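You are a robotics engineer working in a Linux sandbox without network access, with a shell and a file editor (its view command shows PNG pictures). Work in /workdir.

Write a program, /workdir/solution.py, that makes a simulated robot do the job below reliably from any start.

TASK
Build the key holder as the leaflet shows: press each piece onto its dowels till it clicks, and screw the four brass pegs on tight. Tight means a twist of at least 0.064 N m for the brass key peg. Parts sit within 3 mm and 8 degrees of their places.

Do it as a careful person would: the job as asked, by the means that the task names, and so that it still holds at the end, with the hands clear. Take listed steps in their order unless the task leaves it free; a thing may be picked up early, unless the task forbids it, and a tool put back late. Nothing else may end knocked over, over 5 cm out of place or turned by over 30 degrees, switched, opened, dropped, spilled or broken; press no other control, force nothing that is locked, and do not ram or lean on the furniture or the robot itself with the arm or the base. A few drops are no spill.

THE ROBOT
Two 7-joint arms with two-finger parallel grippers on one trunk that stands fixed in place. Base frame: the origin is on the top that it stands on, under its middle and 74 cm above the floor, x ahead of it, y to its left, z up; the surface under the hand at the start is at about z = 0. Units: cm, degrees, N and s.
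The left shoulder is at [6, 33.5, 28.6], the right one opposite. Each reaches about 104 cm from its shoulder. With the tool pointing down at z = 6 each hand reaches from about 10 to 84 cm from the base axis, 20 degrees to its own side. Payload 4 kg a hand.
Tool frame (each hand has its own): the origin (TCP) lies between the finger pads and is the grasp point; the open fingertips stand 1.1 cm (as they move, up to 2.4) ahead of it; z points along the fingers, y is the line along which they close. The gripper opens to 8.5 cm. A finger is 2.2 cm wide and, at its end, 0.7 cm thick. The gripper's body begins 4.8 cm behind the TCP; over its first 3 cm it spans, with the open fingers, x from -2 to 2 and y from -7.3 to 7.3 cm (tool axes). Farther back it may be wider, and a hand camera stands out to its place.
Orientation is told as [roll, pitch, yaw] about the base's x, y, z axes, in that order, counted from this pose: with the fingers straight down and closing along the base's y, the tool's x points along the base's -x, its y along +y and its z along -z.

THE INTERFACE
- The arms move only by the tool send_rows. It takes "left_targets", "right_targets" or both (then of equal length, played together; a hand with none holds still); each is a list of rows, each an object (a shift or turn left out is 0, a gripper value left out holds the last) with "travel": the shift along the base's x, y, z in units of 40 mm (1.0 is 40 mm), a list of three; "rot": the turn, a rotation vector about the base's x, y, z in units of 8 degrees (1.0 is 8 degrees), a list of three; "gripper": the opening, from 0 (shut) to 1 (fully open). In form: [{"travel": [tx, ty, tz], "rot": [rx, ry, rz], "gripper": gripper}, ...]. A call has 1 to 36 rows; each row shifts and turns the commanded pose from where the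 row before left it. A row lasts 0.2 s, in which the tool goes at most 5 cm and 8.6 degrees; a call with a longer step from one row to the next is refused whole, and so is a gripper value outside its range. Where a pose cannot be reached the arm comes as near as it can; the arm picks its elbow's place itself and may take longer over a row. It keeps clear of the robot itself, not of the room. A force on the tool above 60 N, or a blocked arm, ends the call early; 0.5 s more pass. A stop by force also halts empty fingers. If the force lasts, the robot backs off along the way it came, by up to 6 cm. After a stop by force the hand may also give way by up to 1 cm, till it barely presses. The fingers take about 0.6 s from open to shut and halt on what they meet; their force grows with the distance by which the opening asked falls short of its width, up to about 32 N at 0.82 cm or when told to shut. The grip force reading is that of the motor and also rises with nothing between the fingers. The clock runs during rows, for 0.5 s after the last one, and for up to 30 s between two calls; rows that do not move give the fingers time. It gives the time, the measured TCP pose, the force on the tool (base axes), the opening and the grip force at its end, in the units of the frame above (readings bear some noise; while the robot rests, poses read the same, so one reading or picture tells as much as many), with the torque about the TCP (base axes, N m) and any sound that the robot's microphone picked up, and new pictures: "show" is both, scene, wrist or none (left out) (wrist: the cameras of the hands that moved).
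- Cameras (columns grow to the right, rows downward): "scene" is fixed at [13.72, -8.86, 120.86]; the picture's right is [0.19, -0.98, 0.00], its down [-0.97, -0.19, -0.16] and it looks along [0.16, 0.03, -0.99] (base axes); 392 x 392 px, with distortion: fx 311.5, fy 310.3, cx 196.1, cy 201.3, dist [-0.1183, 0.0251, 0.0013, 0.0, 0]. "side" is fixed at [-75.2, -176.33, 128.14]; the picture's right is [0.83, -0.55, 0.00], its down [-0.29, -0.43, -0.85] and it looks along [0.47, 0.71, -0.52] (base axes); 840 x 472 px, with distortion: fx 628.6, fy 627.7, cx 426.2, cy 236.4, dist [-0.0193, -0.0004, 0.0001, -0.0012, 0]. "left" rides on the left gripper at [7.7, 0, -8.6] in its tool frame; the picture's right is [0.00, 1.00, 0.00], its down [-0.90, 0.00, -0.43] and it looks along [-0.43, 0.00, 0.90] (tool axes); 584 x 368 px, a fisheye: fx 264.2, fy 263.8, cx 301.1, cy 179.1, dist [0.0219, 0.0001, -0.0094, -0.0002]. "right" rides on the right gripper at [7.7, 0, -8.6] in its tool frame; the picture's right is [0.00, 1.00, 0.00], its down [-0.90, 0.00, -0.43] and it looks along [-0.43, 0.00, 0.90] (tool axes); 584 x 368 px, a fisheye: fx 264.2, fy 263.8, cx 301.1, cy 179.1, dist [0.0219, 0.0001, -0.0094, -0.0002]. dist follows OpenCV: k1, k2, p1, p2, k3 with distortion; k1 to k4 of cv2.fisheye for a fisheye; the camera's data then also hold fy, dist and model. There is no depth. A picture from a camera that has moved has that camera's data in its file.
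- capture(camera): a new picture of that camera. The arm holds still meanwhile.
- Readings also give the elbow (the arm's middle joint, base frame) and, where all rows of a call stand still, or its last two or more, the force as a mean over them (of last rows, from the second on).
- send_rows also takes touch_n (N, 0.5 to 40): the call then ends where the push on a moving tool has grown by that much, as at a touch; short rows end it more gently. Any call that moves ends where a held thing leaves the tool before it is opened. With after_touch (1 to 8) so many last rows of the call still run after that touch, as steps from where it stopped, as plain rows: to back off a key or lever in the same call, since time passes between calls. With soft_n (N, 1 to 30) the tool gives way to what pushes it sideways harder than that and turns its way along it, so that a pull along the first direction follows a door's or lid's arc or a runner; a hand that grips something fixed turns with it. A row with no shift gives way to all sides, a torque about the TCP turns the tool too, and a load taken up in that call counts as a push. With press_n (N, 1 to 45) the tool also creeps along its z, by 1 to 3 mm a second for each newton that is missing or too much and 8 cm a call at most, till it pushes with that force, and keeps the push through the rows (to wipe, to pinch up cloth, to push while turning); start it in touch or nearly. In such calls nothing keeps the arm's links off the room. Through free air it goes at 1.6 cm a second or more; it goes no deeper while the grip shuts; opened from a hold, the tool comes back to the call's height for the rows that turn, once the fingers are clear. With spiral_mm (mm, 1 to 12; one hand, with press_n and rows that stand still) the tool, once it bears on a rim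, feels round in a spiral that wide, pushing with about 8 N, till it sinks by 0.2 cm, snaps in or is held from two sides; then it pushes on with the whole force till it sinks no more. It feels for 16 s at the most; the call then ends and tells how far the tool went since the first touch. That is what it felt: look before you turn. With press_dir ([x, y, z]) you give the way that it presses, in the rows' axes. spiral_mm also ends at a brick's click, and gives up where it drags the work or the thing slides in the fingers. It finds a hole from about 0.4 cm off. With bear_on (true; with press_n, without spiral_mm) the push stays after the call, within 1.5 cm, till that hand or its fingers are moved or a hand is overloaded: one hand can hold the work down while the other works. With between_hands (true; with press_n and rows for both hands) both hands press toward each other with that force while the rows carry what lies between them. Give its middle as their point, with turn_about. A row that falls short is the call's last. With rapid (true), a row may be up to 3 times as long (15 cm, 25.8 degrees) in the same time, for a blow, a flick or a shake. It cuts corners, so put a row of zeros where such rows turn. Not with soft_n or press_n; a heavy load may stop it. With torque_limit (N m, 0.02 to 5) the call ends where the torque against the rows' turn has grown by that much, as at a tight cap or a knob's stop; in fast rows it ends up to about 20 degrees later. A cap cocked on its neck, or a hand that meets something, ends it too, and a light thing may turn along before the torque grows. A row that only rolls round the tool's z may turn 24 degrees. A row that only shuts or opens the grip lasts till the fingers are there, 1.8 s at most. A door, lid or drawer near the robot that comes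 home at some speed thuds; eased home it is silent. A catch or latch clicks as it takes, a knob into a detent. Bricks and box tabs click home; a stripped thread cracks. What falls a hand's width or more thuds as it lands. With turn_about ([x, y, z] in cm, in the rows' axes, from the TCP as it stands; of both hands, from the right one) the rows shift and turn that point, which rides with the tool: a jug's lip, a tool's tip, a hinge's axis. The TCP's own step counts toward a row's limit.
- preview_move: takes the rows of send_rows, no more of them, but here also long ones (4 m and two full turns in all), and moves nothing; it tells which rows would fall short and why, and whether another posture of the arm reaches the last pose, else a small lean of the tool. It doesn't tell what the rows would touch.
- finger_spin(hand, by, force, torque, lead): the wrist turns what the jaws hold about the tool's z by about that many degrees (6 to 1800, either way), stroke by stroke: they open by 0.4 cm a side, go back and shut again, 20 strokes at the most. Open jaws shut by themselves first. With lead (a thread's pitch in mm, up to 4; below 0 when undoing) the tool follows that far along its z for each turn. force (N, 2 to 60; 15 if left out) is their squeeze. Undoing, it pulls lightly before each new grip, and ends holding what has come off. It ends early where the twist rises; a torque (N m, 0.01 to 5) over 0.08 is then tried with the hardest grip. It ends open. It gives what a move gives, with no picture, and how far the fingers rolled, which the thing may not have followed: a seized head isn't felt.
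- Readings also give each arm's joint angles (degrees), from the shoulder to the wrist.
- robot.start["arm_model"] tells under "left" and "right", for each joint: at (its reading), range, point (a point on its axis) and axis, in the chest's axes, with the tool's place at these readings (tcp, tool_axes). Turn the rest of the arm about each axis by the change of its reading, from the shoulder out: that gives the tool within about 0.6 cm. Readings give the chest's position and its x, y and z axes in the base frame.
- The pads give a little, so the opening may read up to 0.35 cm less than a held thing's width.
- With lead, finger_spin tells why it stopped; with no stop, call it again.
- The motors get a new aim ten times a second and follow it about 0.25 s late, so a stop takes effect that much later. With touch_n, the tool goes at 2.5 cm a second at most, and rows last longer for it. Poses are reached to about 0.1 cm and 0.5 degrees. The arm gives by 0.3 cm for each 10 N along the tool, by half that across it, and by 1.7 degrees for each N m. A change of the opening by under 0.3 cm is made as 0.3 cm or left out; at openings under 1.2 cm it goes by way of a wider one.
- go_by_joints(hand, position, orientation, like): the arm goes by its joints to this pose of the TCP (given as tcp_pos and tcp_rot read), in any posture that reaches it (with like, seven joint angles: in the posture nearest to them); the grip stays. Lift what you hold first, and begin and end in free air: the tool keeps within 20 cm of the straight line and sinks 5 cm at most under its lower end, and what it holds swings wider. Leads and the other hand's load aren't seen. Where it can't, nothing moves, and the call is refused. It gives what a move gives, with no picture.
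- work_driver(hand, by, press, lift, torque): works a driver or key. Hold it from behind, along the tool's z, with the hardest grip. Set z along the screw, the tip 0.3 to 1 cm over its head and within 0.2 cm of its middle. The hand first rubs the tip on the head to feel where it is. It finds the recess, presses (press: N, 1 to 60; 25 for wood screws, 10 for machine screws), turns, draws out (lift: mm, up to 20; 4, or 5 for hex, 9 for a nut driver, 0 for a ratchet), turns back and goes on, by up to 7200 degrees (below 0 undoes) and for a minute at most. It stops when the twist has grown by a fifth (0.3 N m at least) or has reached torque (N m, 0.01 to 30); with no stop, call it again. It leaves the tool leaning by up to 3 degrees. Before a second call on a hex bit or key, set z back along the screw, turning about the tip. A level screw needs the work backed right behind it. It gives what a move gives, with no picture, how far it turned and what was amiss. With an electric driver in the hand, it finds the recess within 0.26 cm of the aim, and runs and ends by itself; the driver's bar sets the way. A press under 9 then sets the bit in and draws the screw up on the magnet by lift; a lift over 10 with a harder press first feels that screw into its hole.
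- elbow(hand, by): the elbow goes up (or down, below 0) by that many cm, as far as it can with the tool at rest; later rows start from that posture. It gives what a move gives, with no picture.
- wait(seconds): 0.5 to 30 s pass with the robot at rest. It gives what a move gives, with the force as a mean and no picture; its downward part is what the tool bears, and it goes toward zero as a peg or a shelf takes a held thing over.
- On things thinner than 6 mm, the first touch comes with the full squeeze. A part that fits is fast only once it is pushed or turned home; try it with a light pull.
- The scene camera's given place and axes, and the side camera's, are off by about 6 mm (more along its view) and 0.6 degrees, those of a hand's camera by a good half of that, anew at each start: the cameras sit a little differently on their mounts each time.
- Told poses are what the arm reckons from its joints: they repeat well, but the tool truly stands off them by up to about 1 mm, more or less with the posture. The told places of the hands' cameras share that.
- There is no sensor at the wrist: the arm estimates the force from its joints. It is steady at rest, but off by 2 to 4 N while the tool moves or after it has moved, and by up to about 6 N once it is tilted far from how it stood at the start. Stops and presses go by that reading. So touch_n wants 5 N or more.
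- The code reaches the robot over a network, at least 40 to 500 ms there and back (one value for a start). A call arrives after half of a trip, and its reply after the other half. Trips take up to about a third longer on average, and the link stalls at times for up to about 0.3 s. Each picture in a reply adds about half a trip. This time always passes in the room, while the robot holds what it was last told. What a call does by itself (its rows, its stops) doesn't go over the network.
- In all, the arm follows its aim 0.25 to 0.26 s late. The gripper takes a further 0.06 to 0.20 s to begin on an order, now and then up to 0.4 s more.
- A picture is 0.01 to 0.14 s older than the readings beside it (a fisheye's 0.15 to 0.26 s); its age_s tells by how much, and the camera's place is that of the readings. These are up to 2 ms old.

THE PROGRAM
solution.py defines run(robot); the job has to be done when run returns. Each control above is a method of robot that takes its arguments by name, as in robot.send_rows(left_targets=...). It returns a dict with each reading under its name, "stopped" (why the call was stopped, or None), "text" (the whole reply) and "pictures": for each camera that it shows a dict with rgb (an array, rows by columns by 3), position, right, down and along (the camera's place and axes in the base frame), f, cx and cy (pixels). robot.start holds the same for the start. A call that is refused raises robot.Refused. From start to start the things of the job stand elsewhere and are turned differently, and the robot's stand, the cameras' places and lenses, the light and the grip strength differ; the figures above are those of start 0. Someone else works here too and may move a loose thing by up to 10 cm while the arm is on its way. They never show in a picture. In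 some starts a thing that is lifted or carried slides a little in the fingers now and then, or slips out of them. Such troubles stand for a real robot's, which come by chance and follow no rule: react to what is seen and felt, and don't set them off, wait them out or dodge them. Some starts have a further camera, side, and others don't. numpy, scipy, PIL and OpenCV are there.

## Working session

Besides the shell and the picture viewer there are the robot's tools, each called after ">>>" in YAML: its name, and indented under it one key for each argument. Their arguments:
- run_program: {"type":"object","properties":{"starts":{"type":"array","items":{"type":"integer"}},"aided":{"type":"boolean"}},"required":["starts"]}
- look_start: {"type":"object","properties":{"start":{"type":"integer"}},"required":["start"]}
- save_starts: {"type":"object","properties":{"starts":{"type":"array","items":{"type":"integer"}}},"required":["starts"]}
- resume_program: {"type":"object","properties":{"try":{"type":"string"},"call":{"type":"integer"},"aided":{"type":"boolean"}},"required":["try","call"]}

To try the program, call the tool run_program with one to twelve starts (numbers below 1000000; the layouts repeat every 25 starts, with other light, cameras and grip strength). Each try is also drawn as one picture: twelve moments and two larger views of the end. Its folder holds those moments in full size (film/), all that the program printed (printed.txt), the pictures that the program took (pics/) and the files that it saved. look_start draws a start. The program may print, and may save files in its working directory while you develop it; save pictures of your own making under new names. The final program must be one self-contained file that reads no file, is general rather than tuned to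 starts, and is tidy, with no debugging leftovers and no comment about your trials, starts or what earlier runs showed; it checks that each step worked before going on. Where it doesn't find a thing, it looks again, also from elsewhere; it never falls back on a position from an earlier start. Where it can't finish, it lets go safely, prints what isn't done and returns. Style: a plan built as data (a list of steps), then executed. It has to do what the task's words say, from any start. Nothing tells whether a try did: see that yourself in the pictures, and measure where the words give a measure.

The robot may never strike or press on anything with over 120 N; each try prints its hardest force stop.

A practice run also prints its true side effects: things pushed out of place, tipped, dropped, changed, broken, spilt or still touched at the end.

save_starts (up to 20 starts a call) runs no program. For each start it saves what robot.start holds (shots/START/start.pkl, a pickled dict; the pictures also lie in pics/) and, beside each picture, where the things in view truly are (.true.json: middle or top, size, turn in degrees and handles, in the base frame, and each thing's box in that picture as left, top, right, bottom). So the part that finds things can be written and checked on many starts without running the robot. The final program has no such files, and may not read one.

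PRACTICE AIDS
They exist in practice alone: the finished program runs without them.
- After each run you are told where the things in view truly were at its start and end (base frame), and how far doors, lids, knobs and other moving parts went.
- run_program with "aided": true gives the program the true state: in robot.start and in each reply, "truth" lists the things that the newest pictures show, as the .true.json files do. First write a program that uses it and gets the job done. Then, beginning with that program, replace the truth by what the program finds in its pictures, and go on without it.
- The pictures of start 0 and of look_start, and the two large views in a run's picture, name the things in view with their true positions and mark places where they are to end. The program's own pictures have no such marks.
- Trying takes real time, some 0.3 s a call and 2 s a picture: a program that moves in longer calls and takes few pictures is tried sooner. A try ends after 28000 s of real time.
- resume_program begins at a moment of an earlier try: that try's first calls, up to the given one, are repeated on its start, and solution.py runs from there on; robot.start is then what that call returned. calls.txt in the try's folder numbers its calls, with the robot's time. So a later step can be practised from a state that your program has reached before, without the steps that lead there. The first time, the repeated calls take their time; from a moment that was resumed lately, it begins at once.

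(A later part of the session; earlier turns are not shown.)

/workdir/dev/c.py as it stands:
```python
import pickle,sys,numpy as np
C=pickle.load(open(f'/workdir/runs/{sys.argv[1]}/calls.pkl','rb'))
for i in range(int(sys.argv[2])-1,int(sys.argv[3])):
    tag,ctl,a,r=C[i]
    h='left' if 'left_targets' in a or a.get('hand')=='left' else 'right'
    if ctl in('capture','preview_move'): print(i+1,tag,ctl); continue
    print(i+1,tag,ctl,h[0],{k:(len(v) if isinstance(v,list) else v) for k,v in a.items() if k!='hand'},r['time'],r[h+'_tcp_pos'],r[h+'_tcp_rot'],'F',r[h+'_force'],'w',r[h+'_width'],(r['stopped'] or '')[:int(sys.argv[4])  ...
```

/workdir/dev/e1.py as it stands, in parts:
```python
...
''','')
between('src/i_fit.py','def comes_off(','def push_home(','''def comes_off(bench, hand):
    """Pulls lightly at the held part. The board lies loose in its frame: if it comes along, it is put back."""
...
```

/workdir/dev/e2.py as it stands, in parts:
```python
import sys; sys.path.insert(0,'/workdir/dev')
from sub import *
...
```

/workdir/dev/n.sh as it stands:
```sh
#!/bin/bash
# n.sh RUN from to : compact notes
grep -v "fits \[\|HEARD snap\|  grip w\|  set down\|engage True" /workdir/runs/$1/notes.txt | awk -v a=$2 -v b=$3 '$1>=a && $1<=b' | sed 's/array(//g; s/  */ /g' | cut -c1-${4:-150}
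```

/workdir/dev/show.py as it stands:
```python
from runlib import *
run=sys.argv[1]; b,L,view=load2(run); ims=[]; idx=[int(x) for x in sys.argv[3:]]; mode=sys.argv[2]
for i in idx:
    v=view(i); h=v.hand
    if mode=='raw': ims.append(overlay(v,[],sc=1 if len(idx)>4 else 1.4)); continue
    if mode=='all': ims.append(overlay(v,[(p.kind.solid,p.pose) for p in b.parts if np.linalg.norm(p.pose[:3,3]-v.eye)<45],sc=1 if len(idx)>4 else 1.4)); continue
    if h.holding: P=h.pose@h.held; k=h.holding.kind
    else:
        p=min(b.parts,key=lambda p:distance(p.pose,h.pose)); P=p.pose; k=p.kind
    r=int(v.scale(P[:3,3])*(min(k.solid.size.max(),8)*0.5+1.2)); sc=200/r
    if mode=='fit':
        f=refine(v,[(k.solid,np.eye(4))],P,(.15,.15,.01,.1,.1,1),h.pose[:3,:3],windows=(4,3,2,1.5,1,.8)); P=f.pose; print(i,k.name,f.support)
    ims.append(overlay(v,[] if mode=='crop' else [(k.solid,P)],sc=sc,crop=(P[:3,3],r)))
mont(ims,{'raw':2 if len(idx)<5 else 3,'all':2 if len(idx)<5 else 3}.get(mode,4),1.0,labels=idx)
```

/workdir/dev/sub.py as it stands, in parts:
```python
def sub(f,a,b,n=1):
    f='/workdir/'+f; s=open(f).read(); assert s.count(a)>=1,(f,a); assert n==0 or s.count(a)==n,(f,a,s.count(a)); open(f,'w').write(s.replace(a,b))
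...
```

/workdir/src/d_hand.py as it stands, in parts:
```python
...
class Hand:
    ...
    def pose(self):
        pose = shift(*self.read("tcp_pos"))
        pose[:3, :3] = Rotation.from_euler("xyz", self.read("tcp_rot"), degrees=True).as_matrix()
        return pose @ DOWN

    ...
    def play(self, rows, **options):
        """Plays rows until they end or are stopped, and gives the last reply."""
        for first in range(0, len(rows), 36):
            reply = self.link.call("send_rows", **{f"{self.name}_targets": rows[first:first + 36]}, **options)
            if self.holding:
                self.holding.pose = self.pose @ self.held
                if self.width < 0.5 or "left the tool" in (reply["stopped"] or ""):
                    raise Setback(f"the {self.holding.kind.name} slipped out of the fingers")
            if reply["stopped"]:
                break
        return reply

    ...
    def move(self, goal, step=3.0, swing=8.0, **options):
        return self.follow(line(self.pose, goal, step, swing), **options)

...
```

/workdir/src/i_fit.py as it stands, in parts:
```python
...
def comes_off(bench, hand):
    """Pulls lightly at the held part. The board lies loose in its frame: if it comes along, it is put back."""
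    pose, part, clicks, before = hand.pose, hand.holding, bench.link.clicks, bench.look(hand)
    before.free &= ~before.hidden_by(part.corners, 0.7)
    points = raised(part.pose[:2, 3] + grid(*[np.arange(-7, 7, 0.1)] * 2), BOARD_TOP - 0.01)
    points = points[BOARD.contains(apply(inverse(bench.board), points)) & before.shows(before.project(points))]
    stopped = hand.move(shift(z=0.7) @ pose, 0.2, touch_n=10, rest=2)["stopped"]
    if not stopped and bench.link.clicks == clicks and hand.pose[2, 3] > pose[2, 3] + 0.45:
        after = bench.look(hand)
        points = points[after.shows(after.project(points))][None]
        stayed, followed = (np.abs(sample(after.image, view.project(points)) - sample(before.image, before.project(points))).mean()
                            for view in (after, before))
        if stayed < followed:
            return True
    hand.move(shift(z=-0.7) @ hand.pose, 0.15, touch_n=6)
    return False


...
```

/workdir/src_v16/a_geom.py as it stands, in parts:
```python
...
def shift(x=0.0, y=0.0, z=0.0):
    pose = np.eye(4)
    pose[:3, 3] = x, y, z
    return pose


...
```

View /workdir/pics/m.png

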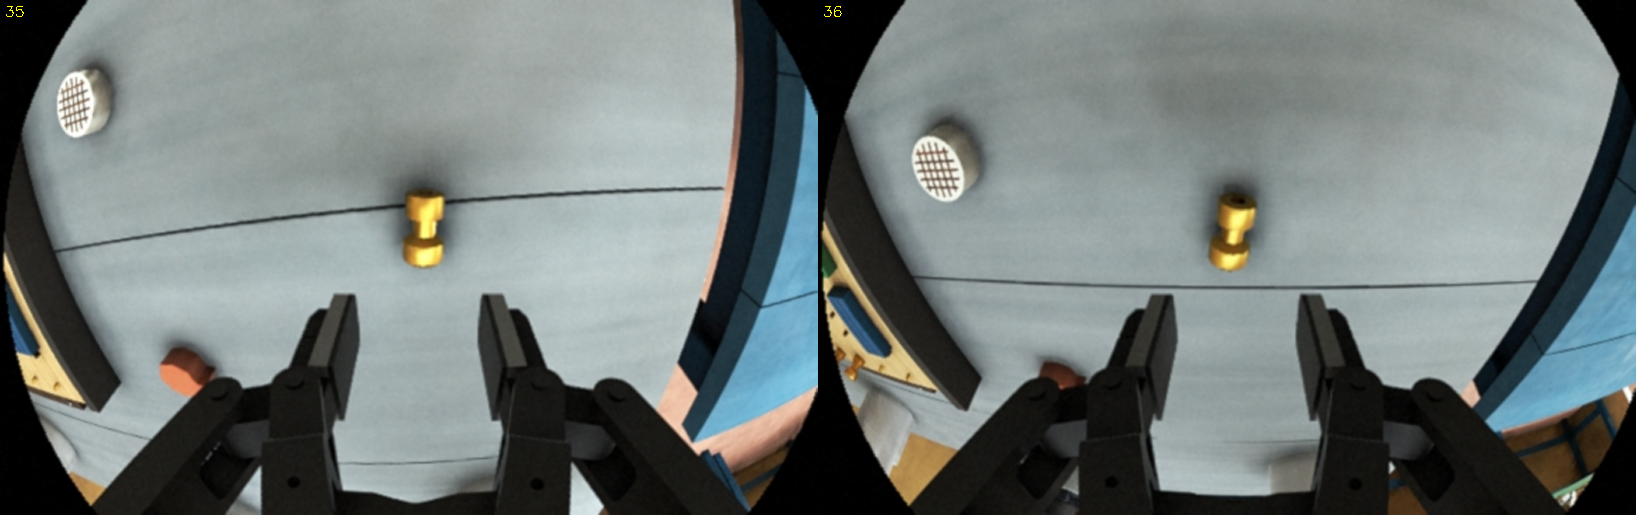

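>>> run_program:
  starts: [6,12,13,14,15,16]
  aided: true

```text
start 6: the program ran to its end; ended at 1588 s after 746 calls; force stops 0; side effects: none; picture: runs/019_start6/film.png
truly, at the start (base frame, cm): miniature ledge middle [35.5, 24.1, 1.6], turned -3.0 degrees; miniature roof middle [35.5, -14.0, 2.0], turned -13.0 degrees; miniature shelf middle [51.7, 44.1, 0.7], turned 95.0 degrees; miniature stove middle [23.8, 35.9, 1.1], turned 112.0 degrees; miniature pot middle [41.0, 28.6, 1.0], turned 10.0 degrees; miniature mortar middle [24.2, 46.7, 1.1], turned 131.0 degrees; miniature pestle middle [49.9, 54.0, 0.9], turned 107.0 degrees; miniature door middle [37.4, 38.7, 0.8], turned 137.0 degrees; miniature window middle [29.2, -27.1, 0.8], turned -3.0 degrees; miniature water jar middle [27.6, -40.4, 1.0], turned 169.0 degrees; miniature cheese middle [21.4, -46.5, 0.9], turned -106.0 degrees; miniature sieve middle [40.3, -32.2, 0.8], turned 142.0 degrees; brass key peg middle [46.9, -28.1, 1.0], turned -33.0 degrees; brass key peg middle [58.6, -30.6, 1.0], turned -166.0 degrees; brass key peg middle [45.3, -38.7, 1.0], turned -156.0 degrees; brass key peg middle [14.8, -26.0, 1.0], turned 118.0 degrees
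truly, at the end (base frame, cm): miniature ledge middle [25.5, 5.9, 2.8], turned -90.0 degrees; miniature roof middle [42.3, 5.9, 3.2], turned 90.0 degrees; miniature shelf middle [34.7, 13.1, 2.5], turned -90.0 degrees; miniature stove middle [28.2, 13.7, 2.3], turned -90.0 degrees; miniature pot middle [31.5, 13.7, 2.2], turned -91.0 degrees; miniature mortar middle [28.5, 5.7, 2.3], turned -90.0 degrees; miniature pestle middle [33.7, 5.7, 2.1], turned 90.0 degrees; miniature door middle [30.5, -2.5, 2.0], turned 90.0 degrees; miniature window middle [39.1, -2.5, 2.0], turned 90.0 degrees; miniature water jar middle [37.4, 10.7, 2.2], turned -90.0 degrees; miniature cheese middle [36.8, 15.7, 2.1], turned -65.0 degrees; miniature sieve middle [39.3, 4.5, 2.0], turned 179.0 degrees; brass key peg middle [21.3, 8.9, 2.9], turned -170.0 degrees; brass key peg middle [21.3, -3.1, 2.9], turned -134.0 degrees; brass key peg middle [21.3, 2.9, 2.9], turned -100.0 degrees; brass key peg middle [21.3, 14.9, 2.9], turned -97.0 degrees
t149 The window is not where it was.
t1588 The key holder is built.
CHECK all good

start 12: the program ran to its end; ended at 3268 s after 1251 calls; force stops 0; side effects: none; picture: runs/019_start12/film.png
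truly, at the start (base frame, cm): miniature ledge middle [26.9, 20.1, 1.6], turned 7.0 degrees; miniature roof middle [35.5, -19.0, 2.0], turned -14.0 degrees; miniature shelf middle [32.3, 28.0, 0.7], turned 167.0 degrees; miniature stove middle [20.1, 40.1, 1.1], turned -90.0 degrees; miniature pot middle [30.2, 37.5, 1.0], turned 131.0 degrees; miniature mortar middle [43.7, 35.9, 1.1], turned -105.0 degrees; miniature pestle middle [53.1, 51.2, 0.9], turned -63.0 degrees; miniature door middle [26.4, 52.7, 0.8], turned -130.0 degrees; miniature window middle [20.8, -40.4, 0.8], turned 126.0 degrees; miniature water jar middle [29.0, -46.5, 1.0], turned -161.0 degrees; miniature cheese middle [21.4, -50.7, 0.9], turned 75.0 degrees; miniature sieve middle [38.3, -33.5, 0.8], turned -15.0 degrees; brass key peg middle [12.8, -22.7, 1.0], turned 43.0 degrees; brass key peg middle [46.9, -35.5, 1.0], turned 44.0 degrees; brass key peg middle [28.2, -38.4, 1.0], turned -71.0 degrees; brass key peg middle [18.2, -23.8, 1.0], turned -174.0 degrees
truly, at the end (base frame, cm): miniature ledge middle [26.9, 20.1, 1.6], turned 7.0 degrees; miniature roof middle [35.5, -19.0, 2.0], turned -14.0 degrees; miniature shelf middle [32.3, 28.0, 0.7], turned 167.0 degrees; miniature stove middle [20.1, 40.1, 1.1], turned -90.0 degrees; miniature pot middle [30.2, 37.5, 1.0], turned 131.0 degrees; miniature mortar middle [43.7, 35.9, 1.1], turned -105.0 degrees; miniature pestle middle [53.1, 51.2, 0.9], turned -63.0 degrees; miniature door middle [30.5, -7.5, 2.0], turned -90.0 degrees; miniature window middle [39.1, -7.5, 2.0], turned -89.0 degrees; miniature water jar middle [29.0, -46.5, 1.0], turned -161.0 degrees; miniature cheese middle [21.4, -50.7, 0.9], turned 75.0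 degrees; miniature sieve middle [38.3, -33.5, 0.8], turned -15.0 degrees; brass key peg middle [21.2, 7.9, 2.2], turned -80.0 degrees; brass key peg middle [21.3, 9.9, 2.9], turned 133.0 degrees; brass key peg middle [21.3, -2.1, 2.9], turned -85.0 degrees; brass key peg middle [21.3, 3.9, 2.9], turned 54.0 degrees
t248 Trying again, as the door slipped out of the fingers.
t403 Trying again, as the brass peg slipped out of the fingers.
t425 Trying again, as the brass peg slipped out of the fingers.
t568 Trying again, as the fingers did not get the brass peg as meant.
t719 Trying again, as the fingers met something by the brass peg.
t730 The brass peg is not where it was.
t800 Trying again, as the brass peg does not sit in the fingers as it was taken.
t1022 Trying again, as no hand can get at the brass peg.
t3258 Stopping, as the brass peg could not be fitted.
t3267 Not done: brass peg, sieve, pestle, pot, mortar, stove, roof, ledge, shelf, water jar, cheese.
CHECK ['brass peg [0.14 5.91 0.  ] 0', 'sieve [ -0.86 -33.1   -1.2 ] -15', 'pestle [19.54 50.4  -1.2 ] 27', 'pot [-1.15 28.71 -1.2 ] -139']

start 13: the program ran to its end; ended at 2144 s after 907 calls; force stops 0; side effects: none; picture: runs/019_start13/film.png
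truly, at the start (base frame, cm): miniature ledge middle [22.6, 59.9, 0.7], turned 159.0 degrees; miniature roof middle [30.5, -14.0, 2.0], turned -14.0 degrees; miniature shelf middle [19.0, 34.7, 0.7], turned -87.0 degrees; miniature stove middle [45.2, 53.5, 1.1], turned -153.0 degrees; miniature pot middle [45.5, 20.0, 1.0], turned -26.0 degrees; miniature mortar middle [29.3, 48.8, 1.1], turned -113.0 degrees; miniature pestle middle [42.1, 39.6, 0.9], turned -6.0 degrees; miniature door middle [32.9, 37.8, 0.8], turned -109.0 degrees; miniature window middle [51.2, -21.2, 0.8], turned -145.0 degrees; miniature water jar middle [31.8, -34.7, 1.0], turned 117.0 degrees; miniature cheese middle [45.8, -27.3, 0.9], turned -6.0 degrees; miniature sieve middle [38.5, -27.5, 0.8], turned 78.0 degrees; brass key peg middle [12.6, -21.6, 1.0], turned -24.0 degrees; brass key peg middle [27.8, -24.5, 1.0], turned 72.0 degrees; brass key peg middle [18.6, -32.5, 1.0], turned -111.0 degrees; brass key peg middle [4.3, -14.3, 1.0], turned 118.0 degrees
truly, at the end (base frame, cm): miniature ledge middle [20.6, 6.0, 2.8], turned -90.0 degrees; miniature roof middle [37.4, 5.9, 3.2], turned 90.0 degrees; miniature shelf middle [29.8, 13.1, 2.5], turned 90.0 degrees; miniature stove middle [23.3, 13.8, 2.3], turned -90.0 degrees; miniature pot middle [26.6, 13.7, 2.2], turned -90.0 degrees; miniature mortar middle [23.6, 5.7, 2.3], turned -90.0 degrees; miniature pestle middle [28.8, 5.7, 2.1], turned -91.0 degrees; miniature door middle [25.5, -2.5, 2.0], turned -90.0 degrees; miniature window middle [34.1, -2.5, 2.0], turned -90.0 degrees; miniature water jar middle [32.5, 10.7, 2.2], turned -89.0 degrees; miniature cheese middle [31.9, 15.7, 2.1], turned -11.0 degrees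; miniature sieve middle [34.4, 4.5, 2.0], turned 90.0 degrees; brass key peg middle [16.4, 9.0, 2.9], turned -94.0 degrees; brass key peg middle [16.3, 3.0, 2.9], turned -127.0 degrees; brass key peg middle [16.3, -3.0, 2.9], turned -102.0 degrees; brass key peg middle [16.4, 15.0, 2.9], turned -81.0 degrees
t259 Trying again, as the fingers met something by the window.
t389 Trying again, as the window does not click home.
t2144 The key holder is built.
CHECK ['brass peg [0.11 5.98 0.  ] 0']

start 14: the program ran to its end; ended at 4034 s after 1585 calls; force stops 0; side effects: none; picture: runs/019_start14/film.png
truly, at the start (base frame, cm): miniature ledge middle [38.9, 20.8, 1.6], turned 12.0 degrees; miniature roof middle [35.5, -19.0, 2.0], turned -14.0 degrees; miniature shelf middle [18.8, 36.2, 0.7], turned 148.0 degrees; miniature stove middle [49.3, 37.9, 1.1], turned -109.0 degrees; miniature pot middle [25.1, 47.0, 1.0], turned -8.0 degrees; miniature mortar middle [40.5, 29.4, 1.1], turned -114.0 degrees; miniature pestle middle [12.4, 18.5, 0.9], turned 114.0 degrees; miniature door middle [59.6, 37.1, 0.8], turned -28.0 degrees; miniature window middle [40.9, -41.5, 0.8], turned 94.0 degrees; miniature water jar middle [25.0, -41.4, 1.0], turned 48.0 degrees; miniature cheese middle [49.6, -34.5, 0.9], turned 177.0 degrees; miniature sieve middle [34.0, -44.6, 0.8], turned 14.0 degrees; brass key peg middle [53.1, -28.7, 1.0], turned -156.0 degrees; brass key peg middle [45.8, -28.9, 1.0], turned 168.0 degrees; brass key peg middle [40.5, -31.1, 1.0], turned 179.0 degrees; brass key peg middle [22.2, -30.6, 1.0], turned -4.0 degrees
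truly, at the end (base frame, cm): miniature ledge middle [25.5, 1.0, 2.8], turned 90.0 degrees; miniature roof middle [42.3, 1.0, 3.2], turned 90.0 degrees; miniature shelf middle [34.7, 8.2, 2.5], turned -90.0 degrees; miniature stove middle [28.2, 8.8, 2.3], turned -90.0 degrees; miniature pot middle [31.5, 8.8, 2.2], turned -90.0 degrees; miniature mortar middle [28.5, 0.8, 2.3], turned -90.0 degrees; miniature pestle middle [33.7, 0.8, 2.1], turned 90.0 degrees; miniature door middle [30.5, -7.4, 2.0], turned 90.0 degrees; miniature window middle [39.1, -7.4, 2.0], turned 90.0 degrees; miniature water jar middle [37.4, 5.8, 2.2], turned -90.0 degrees; miniature cheese middle [36.8, 10.8, 2.1], turned -175.0 degrees; miniature sieve middle [39.3, -0.4, 2.0], turned 90.0 degrees; brass key peg middle [21.3, -8.0, 2.9], turned -114.0 degrees; brass key peg middle [21.3, -2.0, 2.9], turned -130.0 degrees; brass key peg middle [21.3, 10.0, 2.9], turned -116.0 degrees; brass key peg middle [21.3, 4.0, 2.9], turned 173.0 degrees
t262 Trying again, as the fingers met something by the window.
t394 Trying again, as the window does not click home.
t432 Trying again, as the window does not sit in the fingers as it was taken.
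t557 Trying again, as the window does not click home.
t675 Trying again, as the fingers met something by the window.
t821 Trying again, as the window does not click home.
t937 Trying again, as the fingers met something by the window.
t1083 Trying again, as the window does not click home.
t4033 The key holder is built.
CHECK all good

start 15: the program ran to its end; ended at 1674 s after 748 calls; force stops 0; side effects: none; picture: runs/019_start15/film.png
truly, at the start (base frame, cm): miniature ledge middle [34.9, 20.4, 1.6], turned 0.0 degrees; miniature roof middle [35.5, -19.0, 2.0], turned -14.0 degrees; miniature shelf middle [19.4, 36.5, 0.7], turned 96.0 degrees; miniature stove middle [57.0, 34.4, 1.1], turned -1.0 degrees; miniature pot middle [54.9, 42.1, 1.0], turned -167.0 degrees; miniature mortar middle [34.2, 38.2, 1.1], turned -81.0 degrees; miniature pestle middle [29.0, 45.0, 0.9], turned 7.0 degrees; miniature door middle [36.5, 29.6, 0.8], turned -78.0 degrees; miniature window middle [15.9, -49.7, 0.8], turned 140.0 degrees; miniature water jar middle [44.1, -53.1, 1.0], turned 94.0 degrees; miniature cheese middle [18.7, -24.7, 0.9], turned -168.0 degrees; miniature sieve middle [48.9, -42.7, 0.8], turned -85.0 degrees; brass key peg middle [16.8, -37.3, 1.0], turned 80.0 degrees; brass key peg middle [30.9, -38.1, 1.0], turned 34.0 degrees; brass key peg middle [40.2, -34.3, 1.0], turned 88.0 degrees; brass key peg middle [38.0, -43.0, 1.0], turned 15.0 degrees
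truly, at the end (base frame, cm): miniature ledge middle [25.5, 1.0, 2.8], turned 90.0 degrees; miniature roof middle [42.3, 1.0, 3.2], turned 90.0 degrees; miniature shelf middle [34.7, 8.2, 2.5], turned 90.0 degrees; miniature stove middle [28.2, 8.8, 2.3], turned -90.0 degrees; miniature pot middle [31.5, 8.8, 2.2], turned -90.0 degrees; miniature mortar middle [28.5, 0.8, 2.3], turned -90.0 degrees; miniature pestle middle [33.7, 0.8, 2.1], turned -89.0 degrees; miniature door middle [30.5, -7.4, 2.0], turned -90.0 degrees; miniature window middle [39.1, -7.4, 2.0], turned -90.0 degrees; miniature water jar middle [37.4, 5.8, 2.2], turned -91.0 degrees; miniature cheese middle [36.8, 10.8, 2.1], turned 147.0 degrees; miniature sieve middle [39.3, -0.4, 2.0], turned -2.0 degrees; brass key peg middle [21.3, 10.1, 2.9], turned -122.0 degrees; brass key peg middle [21.3, -1.9, 2.9], turned -169.0 degrees; brass key peg middle [21.3, 4.1, 2.9], turned -103.0 degrees; brass key peg middle [21.3, -7.9, 2.9], turned -137.0 degrees
t1458 Trying again, as the shelf does not sit in the fingers as it was taken.
t1673 The key holder is built.
CHECK all good

start 16: the program ran to its end; ended at 1932 s after 860 calls; force stops 0; side effects: none; picture: runs/019_start16/film.png
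truly, at the start (base frame, cm): miniature ledge middle [29.1, 14.3, 1.6], turned 8.0 degrees; miniature roof middle [35.5, -24.0, 2.0], turned -14.0 degrees; miniature shelf middle [51.8, 26.9, 0.7], turned 105.0 degrees; miniature stove middle [37.8, 39.7, 1.1], turned 20.0 degrees; miniature pot middle [28.6, 27.1, 1.0], turned -163.0 degrees; miniature mortar middle [27.1, 45.4, 1.1], turned -32.0 degrees; miniature pestle middle [25.7, 36.3, 0.9], turned 65.0 degrees; miniature door middle [37.3, 49.6, 0.8], turned -116.0 degrees; miniature window middle [32.9, -57.5, 0.8], turned -173.0 degrees; miniature water jar middle [56.6, -44.4, 1.0], turned -125.0 degrees; miniature cheese middle [27.1, -39.1, 0.9], turned 0.0 degrees; miniature sieve middle [62.6, -34.6, 0.8], turned 44.0 degrees; brass key peg middle [16.5, -52.6, 1.0], turned -157.0 degrees; brass key peg middle [21.7, -41.6, 1.0], turned -55.0 degrees; brass key peg middle [41.9, -38.6, 1.0], turned 180.0 degrees; brass key peg middle [36.3, -48.8, 1.0], turned -87.0 degrees
truly, at the end (base frame, cm): miniature ledge middle [25.5, -4.0, 2.8], turned 90.0 degrees; miniature roof middle [42.3, -4.0, 3.2], turned 90.0 degrees; miniature shelf middle [34.8, 3.2, 2.5], turned 90.0 degrees; miniature stove middle [28.3, 3.8, 2.3], turned -91.0 degrees; miniature pot middle [31.6, 3.8, 2.2], turned -90.0 degrees; miniature mortar middle [28.5, -4.2, 2.3], turned -91.0 degrees; miniature pestle middle [33.8, -4.2, 2.1], turned 90.0 degrees; miniature door middle [30.5, -12.4, 2.0], turned 90.0 degrees; miniature window middle [39.1, -12.4, 2.0], turned 89.0 degrees; miniature water jar middle [37.4, 0.8, 2.2], turned -89.0 degrees; miniature cheese middle [36.9, 5.8, 2.1], turned 16.0 degrees; miniature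 sieve middle [39.3, -5.4, 2.0], turned 180.0 degrees; brass key peg middle [21.3, -13.0, 2.9], turned 173.0 degrees; brass key peg middle [21.4, 5.0, 2.9], turned -140.0 degrees; brass key peg middle [21.3, -1.0, 2.9], turned -131.0 degrees; brass key peg middle [21.3, -7.0, 2.9], turned -97.0 degrees
t262 Trying again, as the fingers met something by the window.
t389 Trying again, as the window does not click home.
t458 Trying again, as the fingers did not get the door as meant.
t462 The door is not where it was.
t1932 The key holder is built.
CHECK all good
```

```bash
cd /workdir && dev/n.sh 019_start16 130 470 170
```

```text
 139 c74 p23 survey 16 [0, 1, 2, 'leaflet', ('board', 0), ('board', 1), ('board', 2), ('board', 3), ('board', 4), (9, 6)] []
 172 c77 p24 sight window ('0.91', [-0.09, 0.02, -0. ]), '')
 172 c77 p24 take window fit right at [ 32.84 -57.43 0.8 ] r36 t221 l0 w4.20 -> [ 39.16 -12.36 2. ] t122 c-1.7
 193 c88 p25 line_up held [-0.02 -0.09 0. -0. 0. -0.18] miss [-0.03 -0.02 1.15 -0.19 0.33 0.29]
 206 c98 p25 lower h0.75 F [1.3, 0.4, 0.1]
 223 c99 p25 press {'press_n': 14, 'spiral_mm': 2.5} went [-0.23 0.04 0.03] -0.50 F [4.0, 4.3, 3.0] 
 227 c102 p26 comes_off False
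 229 c103 p26 press {'press_n': 20} went [ 0. -0. 0.01] 0.10 F [-4.4, -1.4, 20.9] 
 233 c105 p26 push_home
 241 c110 p26 press {'press_n': 32} went [0.05 0.31 0.18] -0.10 F [1.1, -2.8, 32.3] 
 249 c115 p26 press {'press_n': 44} went [0.09 0.38 0.28] -0.10 F [-0.6, -5.3, 43.6] 
 257 c120 p26 press {'press_n': 44} went [0.04 0.1 0.11] 0.10 F [-3.3, -4.7, 43.1] 
 258 c121 p26 take window fit right at [ 38.82 -12.73 2. ] r39 t122 l0 w4.20 -> [ 39.16 -12.36 2. ] t122 c-1.7
 262 c123 p26 PRINT Trying again, as the fingers met something by the window.
 270 c127 p27 holes False
 270 c127 p27 sight window ('0.88', [-0.53, 0.29, 0.66]), 'FALLEN tilt 19')
 270 c127 p27 take window set down right at [ 38.3 -12.44 2.66] r38 t212 l7 w4.20 -> [ 46.52 -48.97 0.8 ] t188 c0.5
 296 c141 p28 holes False
 296 c141 p28 sight window ('0.92', [-0.1 , 0.08, -0. ]), '')
 296 c141 p28 take window fit right at [ 46.42 -48.89 0.8 ] r43 t188 l0 w4.20 -> [ 39.16 -12.36 2. ] t212 c-0.2
 314 c151 p29 line_up held [-0.06 -0.06 0. -0. 0. -0.03] miss [ 0.07 -0.05 1.15 -0.47 0.11 0.21]
 325 c159 p29 lower h0.76 F [0.4, 1.9, -1.6]
 342 c160 p29 press {'press_n': 14, 'spiral_mm': 2.5} went [ 0.27 -0.09 0.07] -0.10 F [1.4, 5.7, 7.0] 
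 346 c163 p30 comes_off False
 348 c164 p30 press {'press_n': 20} went [ 0.01 -0. 0.01] -0.10 F [-4.2, 0.2, 21.3] 
 352 c166 p30 push_home
 360 c171 p30 press {'press_n': 32} went [ 0.01 -0. 0.02] -0.00 F [-6.9, -2.8, 32.3] 
 368 c176 p30 press {'press_n': 44} went [ 0.04 -0.05 0.03] -0.00 F [-6.9, -5.3, 45.1] 
 376 c181 p30 press {'press_n': 44} went [ 0. -0. 0.03] -0.00 F [-7.4, -3.5, 42.6] 
 377 c182 p30 take window fit right at [ 39.2 -12.46 2. ] r39 t212 l0 w4.20 -> [ 39.16 -12.36 2. ] t212 c-0.2
 389 c191 p32 comes_off True
 389 c191 p32 PRINT Trying again, as the window does not click home.
 409 c201 p33 holes False
 409 c201 p33 sight window ('0.91', [-0.07, 0.11, -0. ]), '')
 409 c201 p33 take window fit right at [ 46.46 -48.86 0.8 ] r43 t249 l0 w4.20 -> [ 39.16 -12.36 2. ] t212 c1.4
 425 c209 p34 line_up held [-0.03 -0.06 0. -0. 0. -0.21] miss [ 0.01 -0.05 1.18 -0.04 -0.04 0.23]
 439 c219 p34 lower h0.11 F [0.8, 3.7, -0.6]
 440 c220 p34 press {'press_n': 14} went [-0.04 0.02 0.11] 0.10 F [-0.8, 1.7, 12.3] 
 444 c223 p35 seated True 0.94/1.00 [-0. -0.01 -0. -0. -0. -0.3 ]
 449 c227 p36 sight door ('0.81', [-0.04, -0.22, -0. ]), '')
 449 c227 p36 take door fit left at [37.33 49.65 0.8 ] r35 t125 l0 w4.20 -> [ 30.56 -12.35 2. ] t242 c-1.4
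 458 c231 p36 PRINT Trying again, as the fingers did not get the door as meant.
 462 c235 p37 holes False
 462 c235 p37 PRINT The door is not where it was.
 462 c235 p37 sight door ('0.68', [ 7.87, -0.39, 0. ]), '')
 466 c238 p38 sight door ('0.79', [-0. , 0.03, -0. ]), '')
 466 c238 p38 take door fit left at [45.2 49.29 0.8 ] r42 t129 l0 w4.20 -> [ 30.56 -12.35 2. ] t62 c-0.2
```

```bash
cd /workdir && python3 dev/c.py 019_start16 98 103 200 | sed 's/_targets//; s/send_rows//' | cut -c1-380;  python3 dev/c.py 019_start16 160 163 100 | sed 's/_targets//; s/send_rows//' | cut -c1-280; python3 dev/c.py 019_start16 187 191 100 | sed 's/_targets//; s/send_rows//' | cut -c1-280; grep -h "comes_off" runs/019*/notes.txt | head -30
```

```text
98 lower  r {'right': 12, 'touch_n': 6} 205.8 [39.13, -12.44, 4.58] [0.2, -0.2, -90.5] F [1.3, 0.4, 0.1] w 4.22 stopped in row 7 (right hand): the force on the tool changed by as much as was asked; the commanded pose now lies on the row's line, as far along as the tool got 
99 engage  r {'right': 4, 'press_n': 14, 'spiral_mm': 2.5} 223.2 [39.17, -12.67, 4.55] [0.6, 0.2, -91.0] F [4.0, 4.3, 3.0] w 4.22  
100 comes_off capture
101 comes_off  r {'right': 6, 'touch_n': 10} 225.5 [38.92, -12.68, 4.92] [0.1, 0.0, -90.2] F [-0.8, 0.5, -0.7] w 4.22  
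102 comes_off  r {'right': 5, 'touch_n': 6} 227.4 [38.91, -12.75, 4.54] [0.1, 0.0, -90.2] F [-0.3, 1.6, -0.1] w 4.22 stopped in row 5 (right hand): the force on the tool changed by as much as was asked; the commanded pose now lies on the row's line, as far along as the tool got 
103   r {'right': 6, 'press_n': 20} 229.3 [38.91, -12.75, 4.53] [0.3, 0.1, -90.1] F [-4.4, -1.4, 20.9] w 4.22  
160 engage  r {'right': 4, 'press_n': 14, 'spiral_mm': 2.5} 342.2 [39.41, -12.29, 4.44] [-0.3, 0.2, 179.5] F [1.4, 5.7, 7.0] w 4.22  
161 comes_off capture
162 comes_off  r {'right': 6, 'touch_n': 10} 344.5 [39.24, -12.53, 4.88] [0.1, -0.3, 180.0] F [1.8, 2.4, -2.3] w 4.22  
163 comes_off  r {'right': 5, 'touch_n': 6} 346.4 [39.26, -12.51, 4.45] [0.1, -0.3, 180.0] F [0.6, 3.2, -1.6] w 4.22 stopped in row 5 (right hand): the force on the tool changed by as much as was asked; the commanded  
187 take  r {'right': 2} 384.8 [39.14, -12.48, 3.8] [0.2, 0.1, 179.9] F [1.4, 0.9, 0.6] w 4.76  
188 take  r {'right': 2} 386.6 [39.12, -12.47, 3.8] [-0.1, -0.2, 180.0] F [0.5, 0.3, 0.7] w 4.22  
189 comes_off capture
190 comes_off  r {'right': 6, 'touch_n': 10} 388.9 [39.15, -12.45, 4.5] [-0.1, -0.2, 180.0] F [0.1, -0.7, -0.4] w 4.22  
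191 comes_off capture
 540 c241 p39   comes_off False
 221 c93 p25   comes_off False
 346 c153 p29   comes_off False
 389 c179 p31   comes_off True
 461 c211 p35   comes_off True
 223 c91 p23   comes_off False
 349 c147 p27   comes_off False
 394 c172 p29   comes_off True
 511 c221 p34   comes_off False
 557 c247 p36   comes_off True
 635 c279 p39   comes_off False
 710 c315 p43   comes_off True
 776 c344 p46   comes_off False
 821 c369 p48   comes_off True
 897 c401 p51   comes_off False
1038 c467 p56   comes_off False
1083 c492 p58   comes_off True
 227 c102 p26   comes_off False
 346 c163 p30   comes_off False
 389 c191 p32   comes_off True
```

```bash
cd /workdir && cat > dev/e3.py <<'E'
import sys; sys.path.insert(0,'/workdir/dev')
from sub import *
sub('src/i_fit.py','''    stopped = hand.move(shift(z=0.7) @ pose, 0.2, touch_n=10, rest=2)["stopped"]
    if not stopped and bench.link.clicks == clicks and hand.pose[2, 3] > pose[2, 3] + 0.45:
''','''    held_back = any(hand.move(shift(z=0.7) @ pose, 0.2, touch_n=10, rest=2)["stopped"] for _ in range(2))
    if not held_back and bench.link.clicks == clicks:
''')
E
python3 dev/e3.py; dev/n.sh 019_start12 230 1130 170
```

```text
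 232 c109 p25 sight door ('0.86', [ 0.03, -0.04, -0. ]), '')
 232 c109 p25 take door fit left at [26.14 52.57 0.8 ] r28 t95 l0 w4.20 -> [30.36 -7.41 2. ] t239 c-1.3
 248 c117 p25 PRINT Trying again, as the door slipped out of the fingers.
 248 c117 p25 search door
 252 c120 p26 found 0.93 [26.77 53.95 0.78] 180
 262 c123 p27 holes True
 262 c123 p27 sight door ('0.78', [ 0.25, -0.01, 0.02]), '')
 266 c126 p28 sight door ('0.75', [-0.01, 0.01, 0. ]), '')
 266 c126 p28 take door fit left at [27.01 53.95 0.8 ] r30 t262 l0 w4.20 -> [30.36 -7.41 2. ] t59 c0.0
 288 c135 p29 line_up held [-0.1 0.18 0. 0. 0. -0.42] miss [-0.07 -0.08 1.24 0.4 0.48 0.59]
 303 c145 p29 lower h0.10 F [0.7, -0.2, 2.7]
 304 c146 p29 press {'press_n': 14} went [-0.04 -0.06 0.13] -0.00 F [0.7, 1.9, 13.2] 
 308 c149 p30 seated True 0.86/1.00 [ 0.02 0.01 -0. -0. -0. -0.07]
 323 c155 p31 sight brass peg ('0.81', [-0.1 , -0.03, 0. ]), '')
 323 c155 p31 take brass peg set down right at [ 12.75 -22.78 0.95] r12 t194 l32 w2.00 -> [ 41.38 -47. 0.95] t115 c3.7
 356 c167 p32 sight brass peg ('0.80', [-0.2 , 0.41, -0. ]), '')
 356 c167 p32 take brass peg set down right at [ 41.17 -46.59 0.95] r37 t295 l20 w2.00 -> [ 38.38 -56. 1.7 ] t255 c7.2
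 387 c181 p33 sight brass peg ('0.82', [-0.01, 0.01, 0. ]), '')
 387 c181 p33 take brass peg fit right at [ 38.37 -55.99 1.7 ] r40 t179 l0 w2.00 -> [21.15 9.99 2.9 ] t116 c0.6
 403 c188 p33 PRINT Trying again, as the brass peg slipped out of the fingers.
 411 c191 p34 sight brass peg ('0.80', [-0.23, 0.03, 0. ]), '')
 411 c191 p34 take brass peg set down right at [ 18.12 -23.91 0.95] r16 t208 l26 w2.00 -> [ 41.38 -47. 1.7 ] t244 c9.1
 425 c196 p34 PRINT Trying again, as the brass peg slipped out of the fingers.
 432 c199 p35 sight brass peg ('0.77', [ 0.19, 0.03, -0. ]), '')
 432 c199 p35 take brass peg set down right at [ 28.22 -38.44 0.95] r23 t238 l12 w2.00 -> [ 41.38 -47. 0.95] t230 c1.2
 463 c211 p36 sight brass peg ('0.64', [ 0.43, -0.07, -0. ]), '')
 463 c211 p36 take brass peg set down right at [ 41.81 -47.07 0.95] r37 t52 l32 w2.00 -> [ 38.38 -56. 1.7 ] t249 c8.8
 494 c224 p37 sight brass peg ('0.80', [-0.06, -0.04, -0. ]), '')
 494 c224 p37 take brass peg fit right at [ 38.32 -56.05 1.7 ] r40 t202 l0 w2.00 -> [21.15 9.99 2.9 ] t131 c0.7
 511 c232 p38 line_up held [-0.11 -0.09 -0. -0. 0. -0.04] miss [ 0.1 0.03 1.47 -0.11 -0.25 -0.15]
 518 c237 p38 lower h1.45 F [0.5, -1.6, 0.6]
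 535 c238 p38 press {'press_n': 8, 'spiral_mm': 2.5} went [ 0.23 0.05 -0.03] -0.80 F [0.1, -3.9, 8.1] 
 540 c241 p39 comes_off False
 562 c249 p39 take brass peg fit right at [21.15 10.1 4.34] r46 t131 l1 w2.00 -> [21.15 9.99 2.9 ] t131 c0.7
 568 c253 p39 PRINT Trying again, as the fingers did not get the brass peg as meant.
 583 c259 p40 sight brass peg ('0.57', [ 1.46, 0.14, -1.25]), 'FALLEN tilt 152')
 599 c264 p41 sight brass peg ('0.45', [ 1.72, -1.13, -0.05]), 'FALLEN tilt 34')
 614 c269 p42 sight brass peg ('0.68', [-1.46, 0.43, -0.18]), 'FALLEN tilt 0')
 614 c269 p42 take brass peg set down left at [22.87 9.53 2.85] r29 t228 l0 w2.00 -> [47.35 22. 1.7 ] t189 c-0.5
 649 c283 p43 sight brass peg ('0.78', [ 0.03, -0.1 , -0. ]), '')
 649 c283 p43 take brass peg fit left at [47.38 21.9 1.7 ] r43 t179 l0 w2.00 -> [21.15 9.99 2.9 ] t237 c-1.9
 666 c291 p44 line_up held [-0.09 0.09 -0. 0. -0. -0.02] miss [-0.09 -0.13 1.64 -0.27 0.04 0.41]
 671 c296 p45 line_up held [-0.18 0.03 0. 0. -0. -0.05] miss [ 0.21 -0.02 1.21 -0.04 0.14 -0.07]
 684 c306 p45 lower h0.94 F [1.7, 0.0, 3.1]
 692 c307 p45 press {'press_n': 8, 'spiral_mm': 2.5} went [-0.36 -0.46 1.48] 0.10 F [0.5, -1.1, 4.2] : SANK
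 714 c315 p45 take brass peg fit left at [20.54 10.51 2.36] r27 t237 l1 w2.00 -> [21.15 9.99 2.9 ] t237 c-1.9
 719 c317 p45 PRINT Trying again, as the fingers met something by the brass peg.
 730 c321 p46 PRINT The brass peg is not where it was.
 730 c321 p46 sight brass peg None
 739 c324 p47 sight brass peg ('0.75', [0.18, 0.16, 0. ]), '')
 739 c324 p47 take brass peg set down right at [ 47.01 -35.53 0.95] r40 t310 l32 w2.00 -> [ 50.37 -35. 1.7 ] t255 c9.4
 746 c326 p47 FLIP right [-58. 51. -43. 130. -45. -2. -59.]
 774 c341 p48 sight brass peg ('0.83', [-0.12, -0.04, -0. ]), '')
 774 c341 p48 take brass peg fit right at [ 50.25 -35.03 1.7 ] r44 t178 l0 w2.00 -> [21.15 9.99 2.9 ] t146 c1.0
 795 c352 p49 line_up held [-0.05 -0.09 -0. -0. 0. 0.03] miss [-0.21 -0.03 1.69 -0.13 0.17 -0.53]
 800 c357 p50 PRINT Trying again, as the brass peg does not sit in the fingers as it was taken.
 827 c371 p51 sight brass peg ('0.73', [-0.15, 0.12, -0. ]), '')
 827 c371 p51 take brass peg fit left at [47.2 22.12 1.7 ] r43 t208 l0 w2.00 -> [21.15 9.99 2.9 ] t222 c-1.7
 846 c381 p52 line_up held [-0.09 0.1 0. 0. 0. -0.03] miss [ 0.11 -0.03 1.24 -0.09 -0.15 0.24]
 859 c390 p52 lower h0.32 F [1.0, -1.9, 3.5]
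 861 c391 p52 press {'press_n': 8} went [0. 0. 0.] 0.00 F [0.8, -1.3, 6.5] 
 974 c409 p52 screwed None 1048.0 ['the twist at the wrist rose to']
 974 c410 p53 seated True 0.61/1.00 [-0.01 0.01 0. 0. 0. 0.05]
 974 c410 p53 search brass peg
1022 c434 p59 found 0.56 [16.97 10.16 0.95] 88
1022 c434 p59 PRINT Trying again, as no hand can get at the brass peg.
1022 c434 p59 search brass peg
1026 c437 p60 found 0.64 [17.06 10.39 1.75] 109
1033 c440 p61 sight brass peg ('0.65', [-0.02, -0.04, -0.08]), 'FALLEN tilt 111')
1033 c440 p61 take brass peg set down right at [17.04 10.35 1.66] r44 t239 l9 w2.00 -> [ 50.37 -29. 1. ] t197 c7.1
1046 c445 p61 PRINT Trying again, as the fingers did not get the brass peg as meant.
1061 c451 p62 PRINT The brass peg is not where it was.
1061 c451 p62 sight brass peg ('0.70', [-1.07, 4.07, -0.71]), 'FALLEN tilt 88')
1081 c456 p63 sight brass peg ('0.76', [ 0.02, -0.28, -0. ]), 'FALLEN tilt 88')
1081 c456 p63 take brass peg set down right at [15.99 14.14 0.95] r48 t238 l0 w2.00 -> [ 50.37 -29. 0.95] t133 c6.9
1120 c468 p64 sight brass peg ('0.74', [ 0.47, 0.04, -0. ]), 'FALLEN tilt 88')
```

```bash
cd /workdir && dev/n.sh 019_start12 1120 2100 150 | cut -c1-130; dev/n.sh 019_start12 2100 3300 150 | grep -c "no hand"; dev/n.sh 019_start12 2100 2330 150
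```

```text
1120 c468 p64 sight brass peg ('0.74', [ 0.47, 0.04, -0. ]), 'FALLEN tilt 88')
1132 c471 p65 sight brass peg ('0.83', [-0.12, -0.1 , 0. ]), 'FALLEN tilt 88')
1132 c471 p65 take brass peg set down right at [ 50.71 -29.06 0.95] r44 t132 l0 w2.00 -> [ 50.37 -29. 0.95] t223 c-1.8
1167 c483 p66 PRINT The brass peg is not where it was.
1167 c483 p66 sight brass peg ('0.78', [-10. , -14.17, -0. ]), 'FALLEN tilt 88')
1182 c486 p67 sight brass peg ('0.77', [-0.04, 0.08, 0. ]), 'FALLEN tilt 88')
1182 c486 p67 take brass peg set down right at [ 40.34 -43.09 0.95] r35 t245 l0 w2.00 -> [ 41.38 -44. 0.95] t122 c-1.7
1219 c498 p68 sight brass peg ('0.68', [ 0.05, -0.12, -0. ]), 'FALLEN tilt 86')
1219 c498 p68 take brass peg set down right at [ 41.43 -44.13 0.95] r36 t301 l26 w2.00 -> [ 41.38 -44. 1.7 ] t245 c8.0
1248 c511 p69 sight brass peg ('0.83', [-0.12, -0.04, 0. ]), '')
1248 c511 p69 take brass peg fit right at [ 41.26 -44.04 1.7 ] r37 t181 l0 w2.00 -> [21.16 3.99 2.9 ] t113 c-0.9
1269 c521 p70 line_up held [-0.03 -0.09 -0. -0. 0. 0.02] miss [-0.04 0.03 1.23 0.14 -0.57 -0.26]
1283 c531 p70 lower h0.32 F [-0.5, -0.5, -0.1]
1285 c532 p70 press {'press_n': 8} went [ 0.01 0.01 -0. ] 0.00 F [-0.9, -2.3, 7.0] 
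1406 c552 p70 screwed None 1082.0 ['the twist at the wrist rose to']
1406 c553 p71 seated True 0.72/1.00 [-0.04 -0.04 0. 0. -0. 0.14]
1406 c553 p71 search brass peg
1412 c556 p72 found 0.59 [ 50.38 -29.05 0.95] 88
1432 c562 p73 sight brass peg ('0.68', [-0.07, 0.19, 0.04]), 'FALLEN tilt 87')
1432 c562 p73 take brass peg set down left at [ 50.31 -28.85 0.99] r75 t17 l26 w2.00 -> [ 50.38 -41. 1.7 ] t141 c10.8
1470 c578 p74 sight brass peg ('0.85', [-0.04, -0.03, -0. ]), '')
1470 c578 p74 take brass peg fit right at [ 50.33 -41.03 1.7 ] r45 t177 l0 w2.00 -> [21.16 -2.01 2.9 ] t124 c-1.4
1492 c589 p75 line_up held [-0.09 -0.08 -0. -0. 0. -0.03] miss [ 0.07 0.07 1.21 0.05 0.2 -0.1 ]
1506 c599 p75 lower h0.29 F [0.5, -0.4, 0.0]
1508 c600 p75 press {'press_n': 8} went [-0. -0. 0.01] 0.10 F [-0.2, -1.8, 8.1] 
1630 c620 p75 screwed None 1091.0 ['the twist at the wrist rose to']
1630 c621 p76 seated True 0.81/1.00 [-0. -0.01 0. 0. -0. -0.25]
1630 c621 p76 search brass peg
1699 c653 p84 found 0.51 [ 20.74 -51.83 3.62] 147
1715 c656 p85 sight brass peg ('0.48', [1.59, 0.98, 0.09]), 'FALLEN tilt 152')
1736 c659 p86 sight brass peg ('0.43', [-2.42, -0.66, 1.01]), 'FALLEN tilt 166')
1750 c662 p87 sight brass peg ('0.48', [ 2.46, 1.1 , -1.1 ]), 'FALLEN tilt 147')
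1774 c665 p88 sight brass peg ('0.43', [ 2.07, -0.15, -1.58]), 'FALLEN tilt 124')
1781 c668 p89 PRINT The brass peg is not where it was.
1781 c668 p89 sight brass peg None
1781 c668 p89 search brass peg
1786 c671 p90 found 0.59 [ 22.64 -51.78 3.38] 167
1803 c674 p91 PRINT The brass peg is not where it was.
1803 c674 p91 sight brass peg None
1803 c674 p91 search brass peg
1809 c677 p92 found 0.48 [ 22.46 -51.98 3.45] 168
1825 c680 p93 PRINT The brass peg is not where it was.
1825 c680 p93 sight brass peg None
1825 c680 p93 search brass peg
1886 c711 p102 found 0.55 [21.23 7.79 2.16] 90
1886 c711 p102 PRINT Trying again, as no hand can get at the brass peg.
1886 c711 p102 search brass peg
2005 c758 p115 found 0.51 [21.22 8.01 2.99] 90
2005 c758 p115 PRINT Trying again, as no hand can get at the brass peg.
2005 c758 p115 search brass peg
25
2106 c805 p128 found 0.49 [ 20.56 -52.07 3.46] 168
2143 c808 p129 PRINT The brass peg is not where it was.
2143 c808 p129 sight brass peg ('0.43', [ 2.85, 1.4 , -0.22]), 'FALLEN tilt 15')
2143 c808 p129 take brass peg set down right at [ 23.41 -50.67 3.23] r25 t119 l15 w2.00 -> [ 35.38 -56. 1.7 ] t185 c-0.3
2156 c812 p129 PRINT Trying again, as the fingers did not get the brass peg as meant.
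2165 c816 p130 sight brass peg ('0.45', [ 0.2 , -0.35, -0.04]), 'FALLEN tilt 19')
2165 c816 p130 take brass peg set down right at [ 23.61 -51.02 3.19] r26 t142 l7 w2.00 -> [ 35.38 -56. 1.7 ] t239 c0.0
2178 c820 p130 PRINT Trying again, as the fingers did not get the brass peg as meant.
2186 c824 p131 sight brass peg ('0.42', [-0.19, -0.3 , 0.15]), 'FALLEN tilt 16')
2186 c824 p131 take brass peg set down right at [ 23.42 -51.32 3.34] r26 t154 l16 w2.00 -> [ 35.38 -56. 1.7 ] t162 c-0.4
2199 c828 p131 PRINT Trying again, as the fingers did not get the brass peg as meant.
2207 c832 p132 sight brass peg ('0.41', [-0.89, -0.03, 0.3 ]), 'FALLEN tilt 144')
2220 c835 p133 PRINT The brass peg is not where it was.
2220 c835 p133 sight brass peg None
2220 c835 p133 search brass peg
2283 c866 p142 found 0.61 [55.54 6.46 5.21] 125
2283 c866 p142 PRINT Trying again, as no hand can get at the brass peg.
2283 c866 p142 search brass peg
2315 c869 p143 found 0.51 [57.94 3.9 -0.04] 163
2315 c869 p143 PRINT Trying again, as no hand can get at the brass peg.
2315 c869 p143 search brass peg
2325 c872 p144 found 0.58 [59.89 12.9 -0.04] 152
2325 c872 p144 PRINT Trying again, as no hand can get at the brass peg.
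2325 c872 p144 search brass peg
```

```bash
cd /workdir/dev && python3 show.py 019_start12 crop 37 38 39 40 41 43 44 45 >/dev/null; python3 c.py 019_start12 241 249 150 | sed 's/_targets//; s/send_rows//' | cut -c1-290; python3 c.py 019_start12 307 315 150 | sed 's/_targets//; s/send_rows//' | cut -c1-290
```

```text
241 comes_off  r {'right': 5, 'touch_n': 6} 539.7 [21.21, 10.2, 7.01] [-0.4, 0.8, -60.3] F [1.4, -1.9, 1.2] w 2.01 stopped in row 5 (right hand): the force on the tool changed by as much as was asked; the commanded pose now lies on the row's line, as far along as t 
242 screw_on finger_spin r {'by': 120, 'force': 20, 'torque': 0.12, 'lead': 1.0} 547.7 [21.05, 10.14, 7.01] [-0.2, -0.5, 180.0] F [-0.1, -1.2, -0.3] w 2.94  
243 screw_on  r {'right': 15} 551.5 [21.23, 10.19, 6.94] [-0.4, 0.7, -60.3] F [0.3, -0.3, 1.2] w 2.94  
244 screw_on finger_spin r {'by': 120, 'force': 20, 'torque': 0.12, 'lead': 1.0} 554.1 [21.23, 10.19, 6.94] [-0.4, 0.6, -60.5] F [0.1, -0.6, 0.8] w 0.0 the jaws are shut, and hold nothing 
245 screw_on  r {'right': 1} 555.1 [21.12, 10.08, 7.07] [-0.4, 0.6, -60.5] F [1.8, -0.5, -0.9] w 0.0  
246 screw_on finger_spin r {'by': 120, 'force': 20, 'torque': 0.12, 'lead': 1.0} 557.4 [21.12, 10.09, 7.06] [-0.4, 0.6, -60.5] F [1.7, -0.5, -0.9] w 0.0 the jaws are shut, and hold nothing 
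247 screw_on  r {'right': 1} 558.3 [21.13, 10.1, 6.99] [-0.1, 1.1, -59.9] F [0.8, -0.9, 0.6] w 0.0  
248 screw_on finger_spin r {'by': 120, 'force': 20, 'torque': 0.12, 'lead': 1.0} 560.6 [21.17, 10.09, 6.96] [-0.1, 1.1, -59.9] F [0.6, -0.6, -0.5] w 0.0 the jaws are shut, and hold nothing 
249 screw_on  r {'right': 2} 561.8 [21.19, 10.14, 8.79] [-0.1, 1.1, -59.9] F [0.8, -0.4, -1.3] w 0.0  
307 engage  l {'left': 4, 'press_n': 8, 'spiral_mm': 2.5} 692.1 [20.83, 10.61, 5.0] [-0.2, -1.2, 180.0] F [0.5, -1.1, 4.2] w 1.92 stopped in row 4 (left hand): it sank and bears again, or is held from two sides; the commanded pose is now the measured one 
308 screw_on finger_spin l {'by': 120, 'force': 20, 'torque': 0.12, 'lead': 1.0} 700.1 [20.86, 10.6, 4.93] [0.8, 0.5, 59.8] F [1.2, -0.5, 2.4] w 2.91  
309 screw_on  l {'left': 15} 704.1 [20.57, 10.37, 5.06] [0.2, -1.4, -179.8] F [-0.2, -4.2, 5.8] w 2.94  
310 screw_on finger_spin l {'by': 120, 'force': 20, 'torque': 0.12, 'lead': 1.0} 706.6 [20.49, 10.28, 5.13] [0.2, -1.4, -179.8] F [0.0, -2.7, 2.4] w 0.0 the jaws are shut, and hold nothing 
311 screw_on  l {'left': 1} 707.6 [20.58, 10.54, 5.04] [-0.2, -1.0, 179.9] F [-1.6, -3.4, 2.3] w 0.0  
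312 screw_on finger_spin l {'by': 120, 'force': 20, 'torque': 0.12, 'lead': 1.0} 709.8 [20.56, 10.56, 5.04] [-0.2, -1.1, 179.7] F [-1.4, -2.6, 2.1] w 0.0 the jaws are shut, and hold nothing 
313 screw_on  l {'left': 1} 710.8 [20.58, 10.46, 4.9] [-0.2, -1.1, -179.7] F [-1.9, -2.0, 3.0] w 0.0  
314 screw_on finger_spin l {'by': 120, 'force': 20, 'torque': 0.12, 'lead': 1.0} 713.1 [20.58, 10.46, 4.91] [-0.2, -1.1, -179.8] F [-1.8, -2.0, 3.0] w 0.0 the jaws are shut, and hold nothing 
315 screw_on  l {'left': 3} 714.5 [20.52, 10.48, 8.79] [-0.2, -1.0, -179.8] F [0.7, -1.7, 2.0] w 0.0  
```

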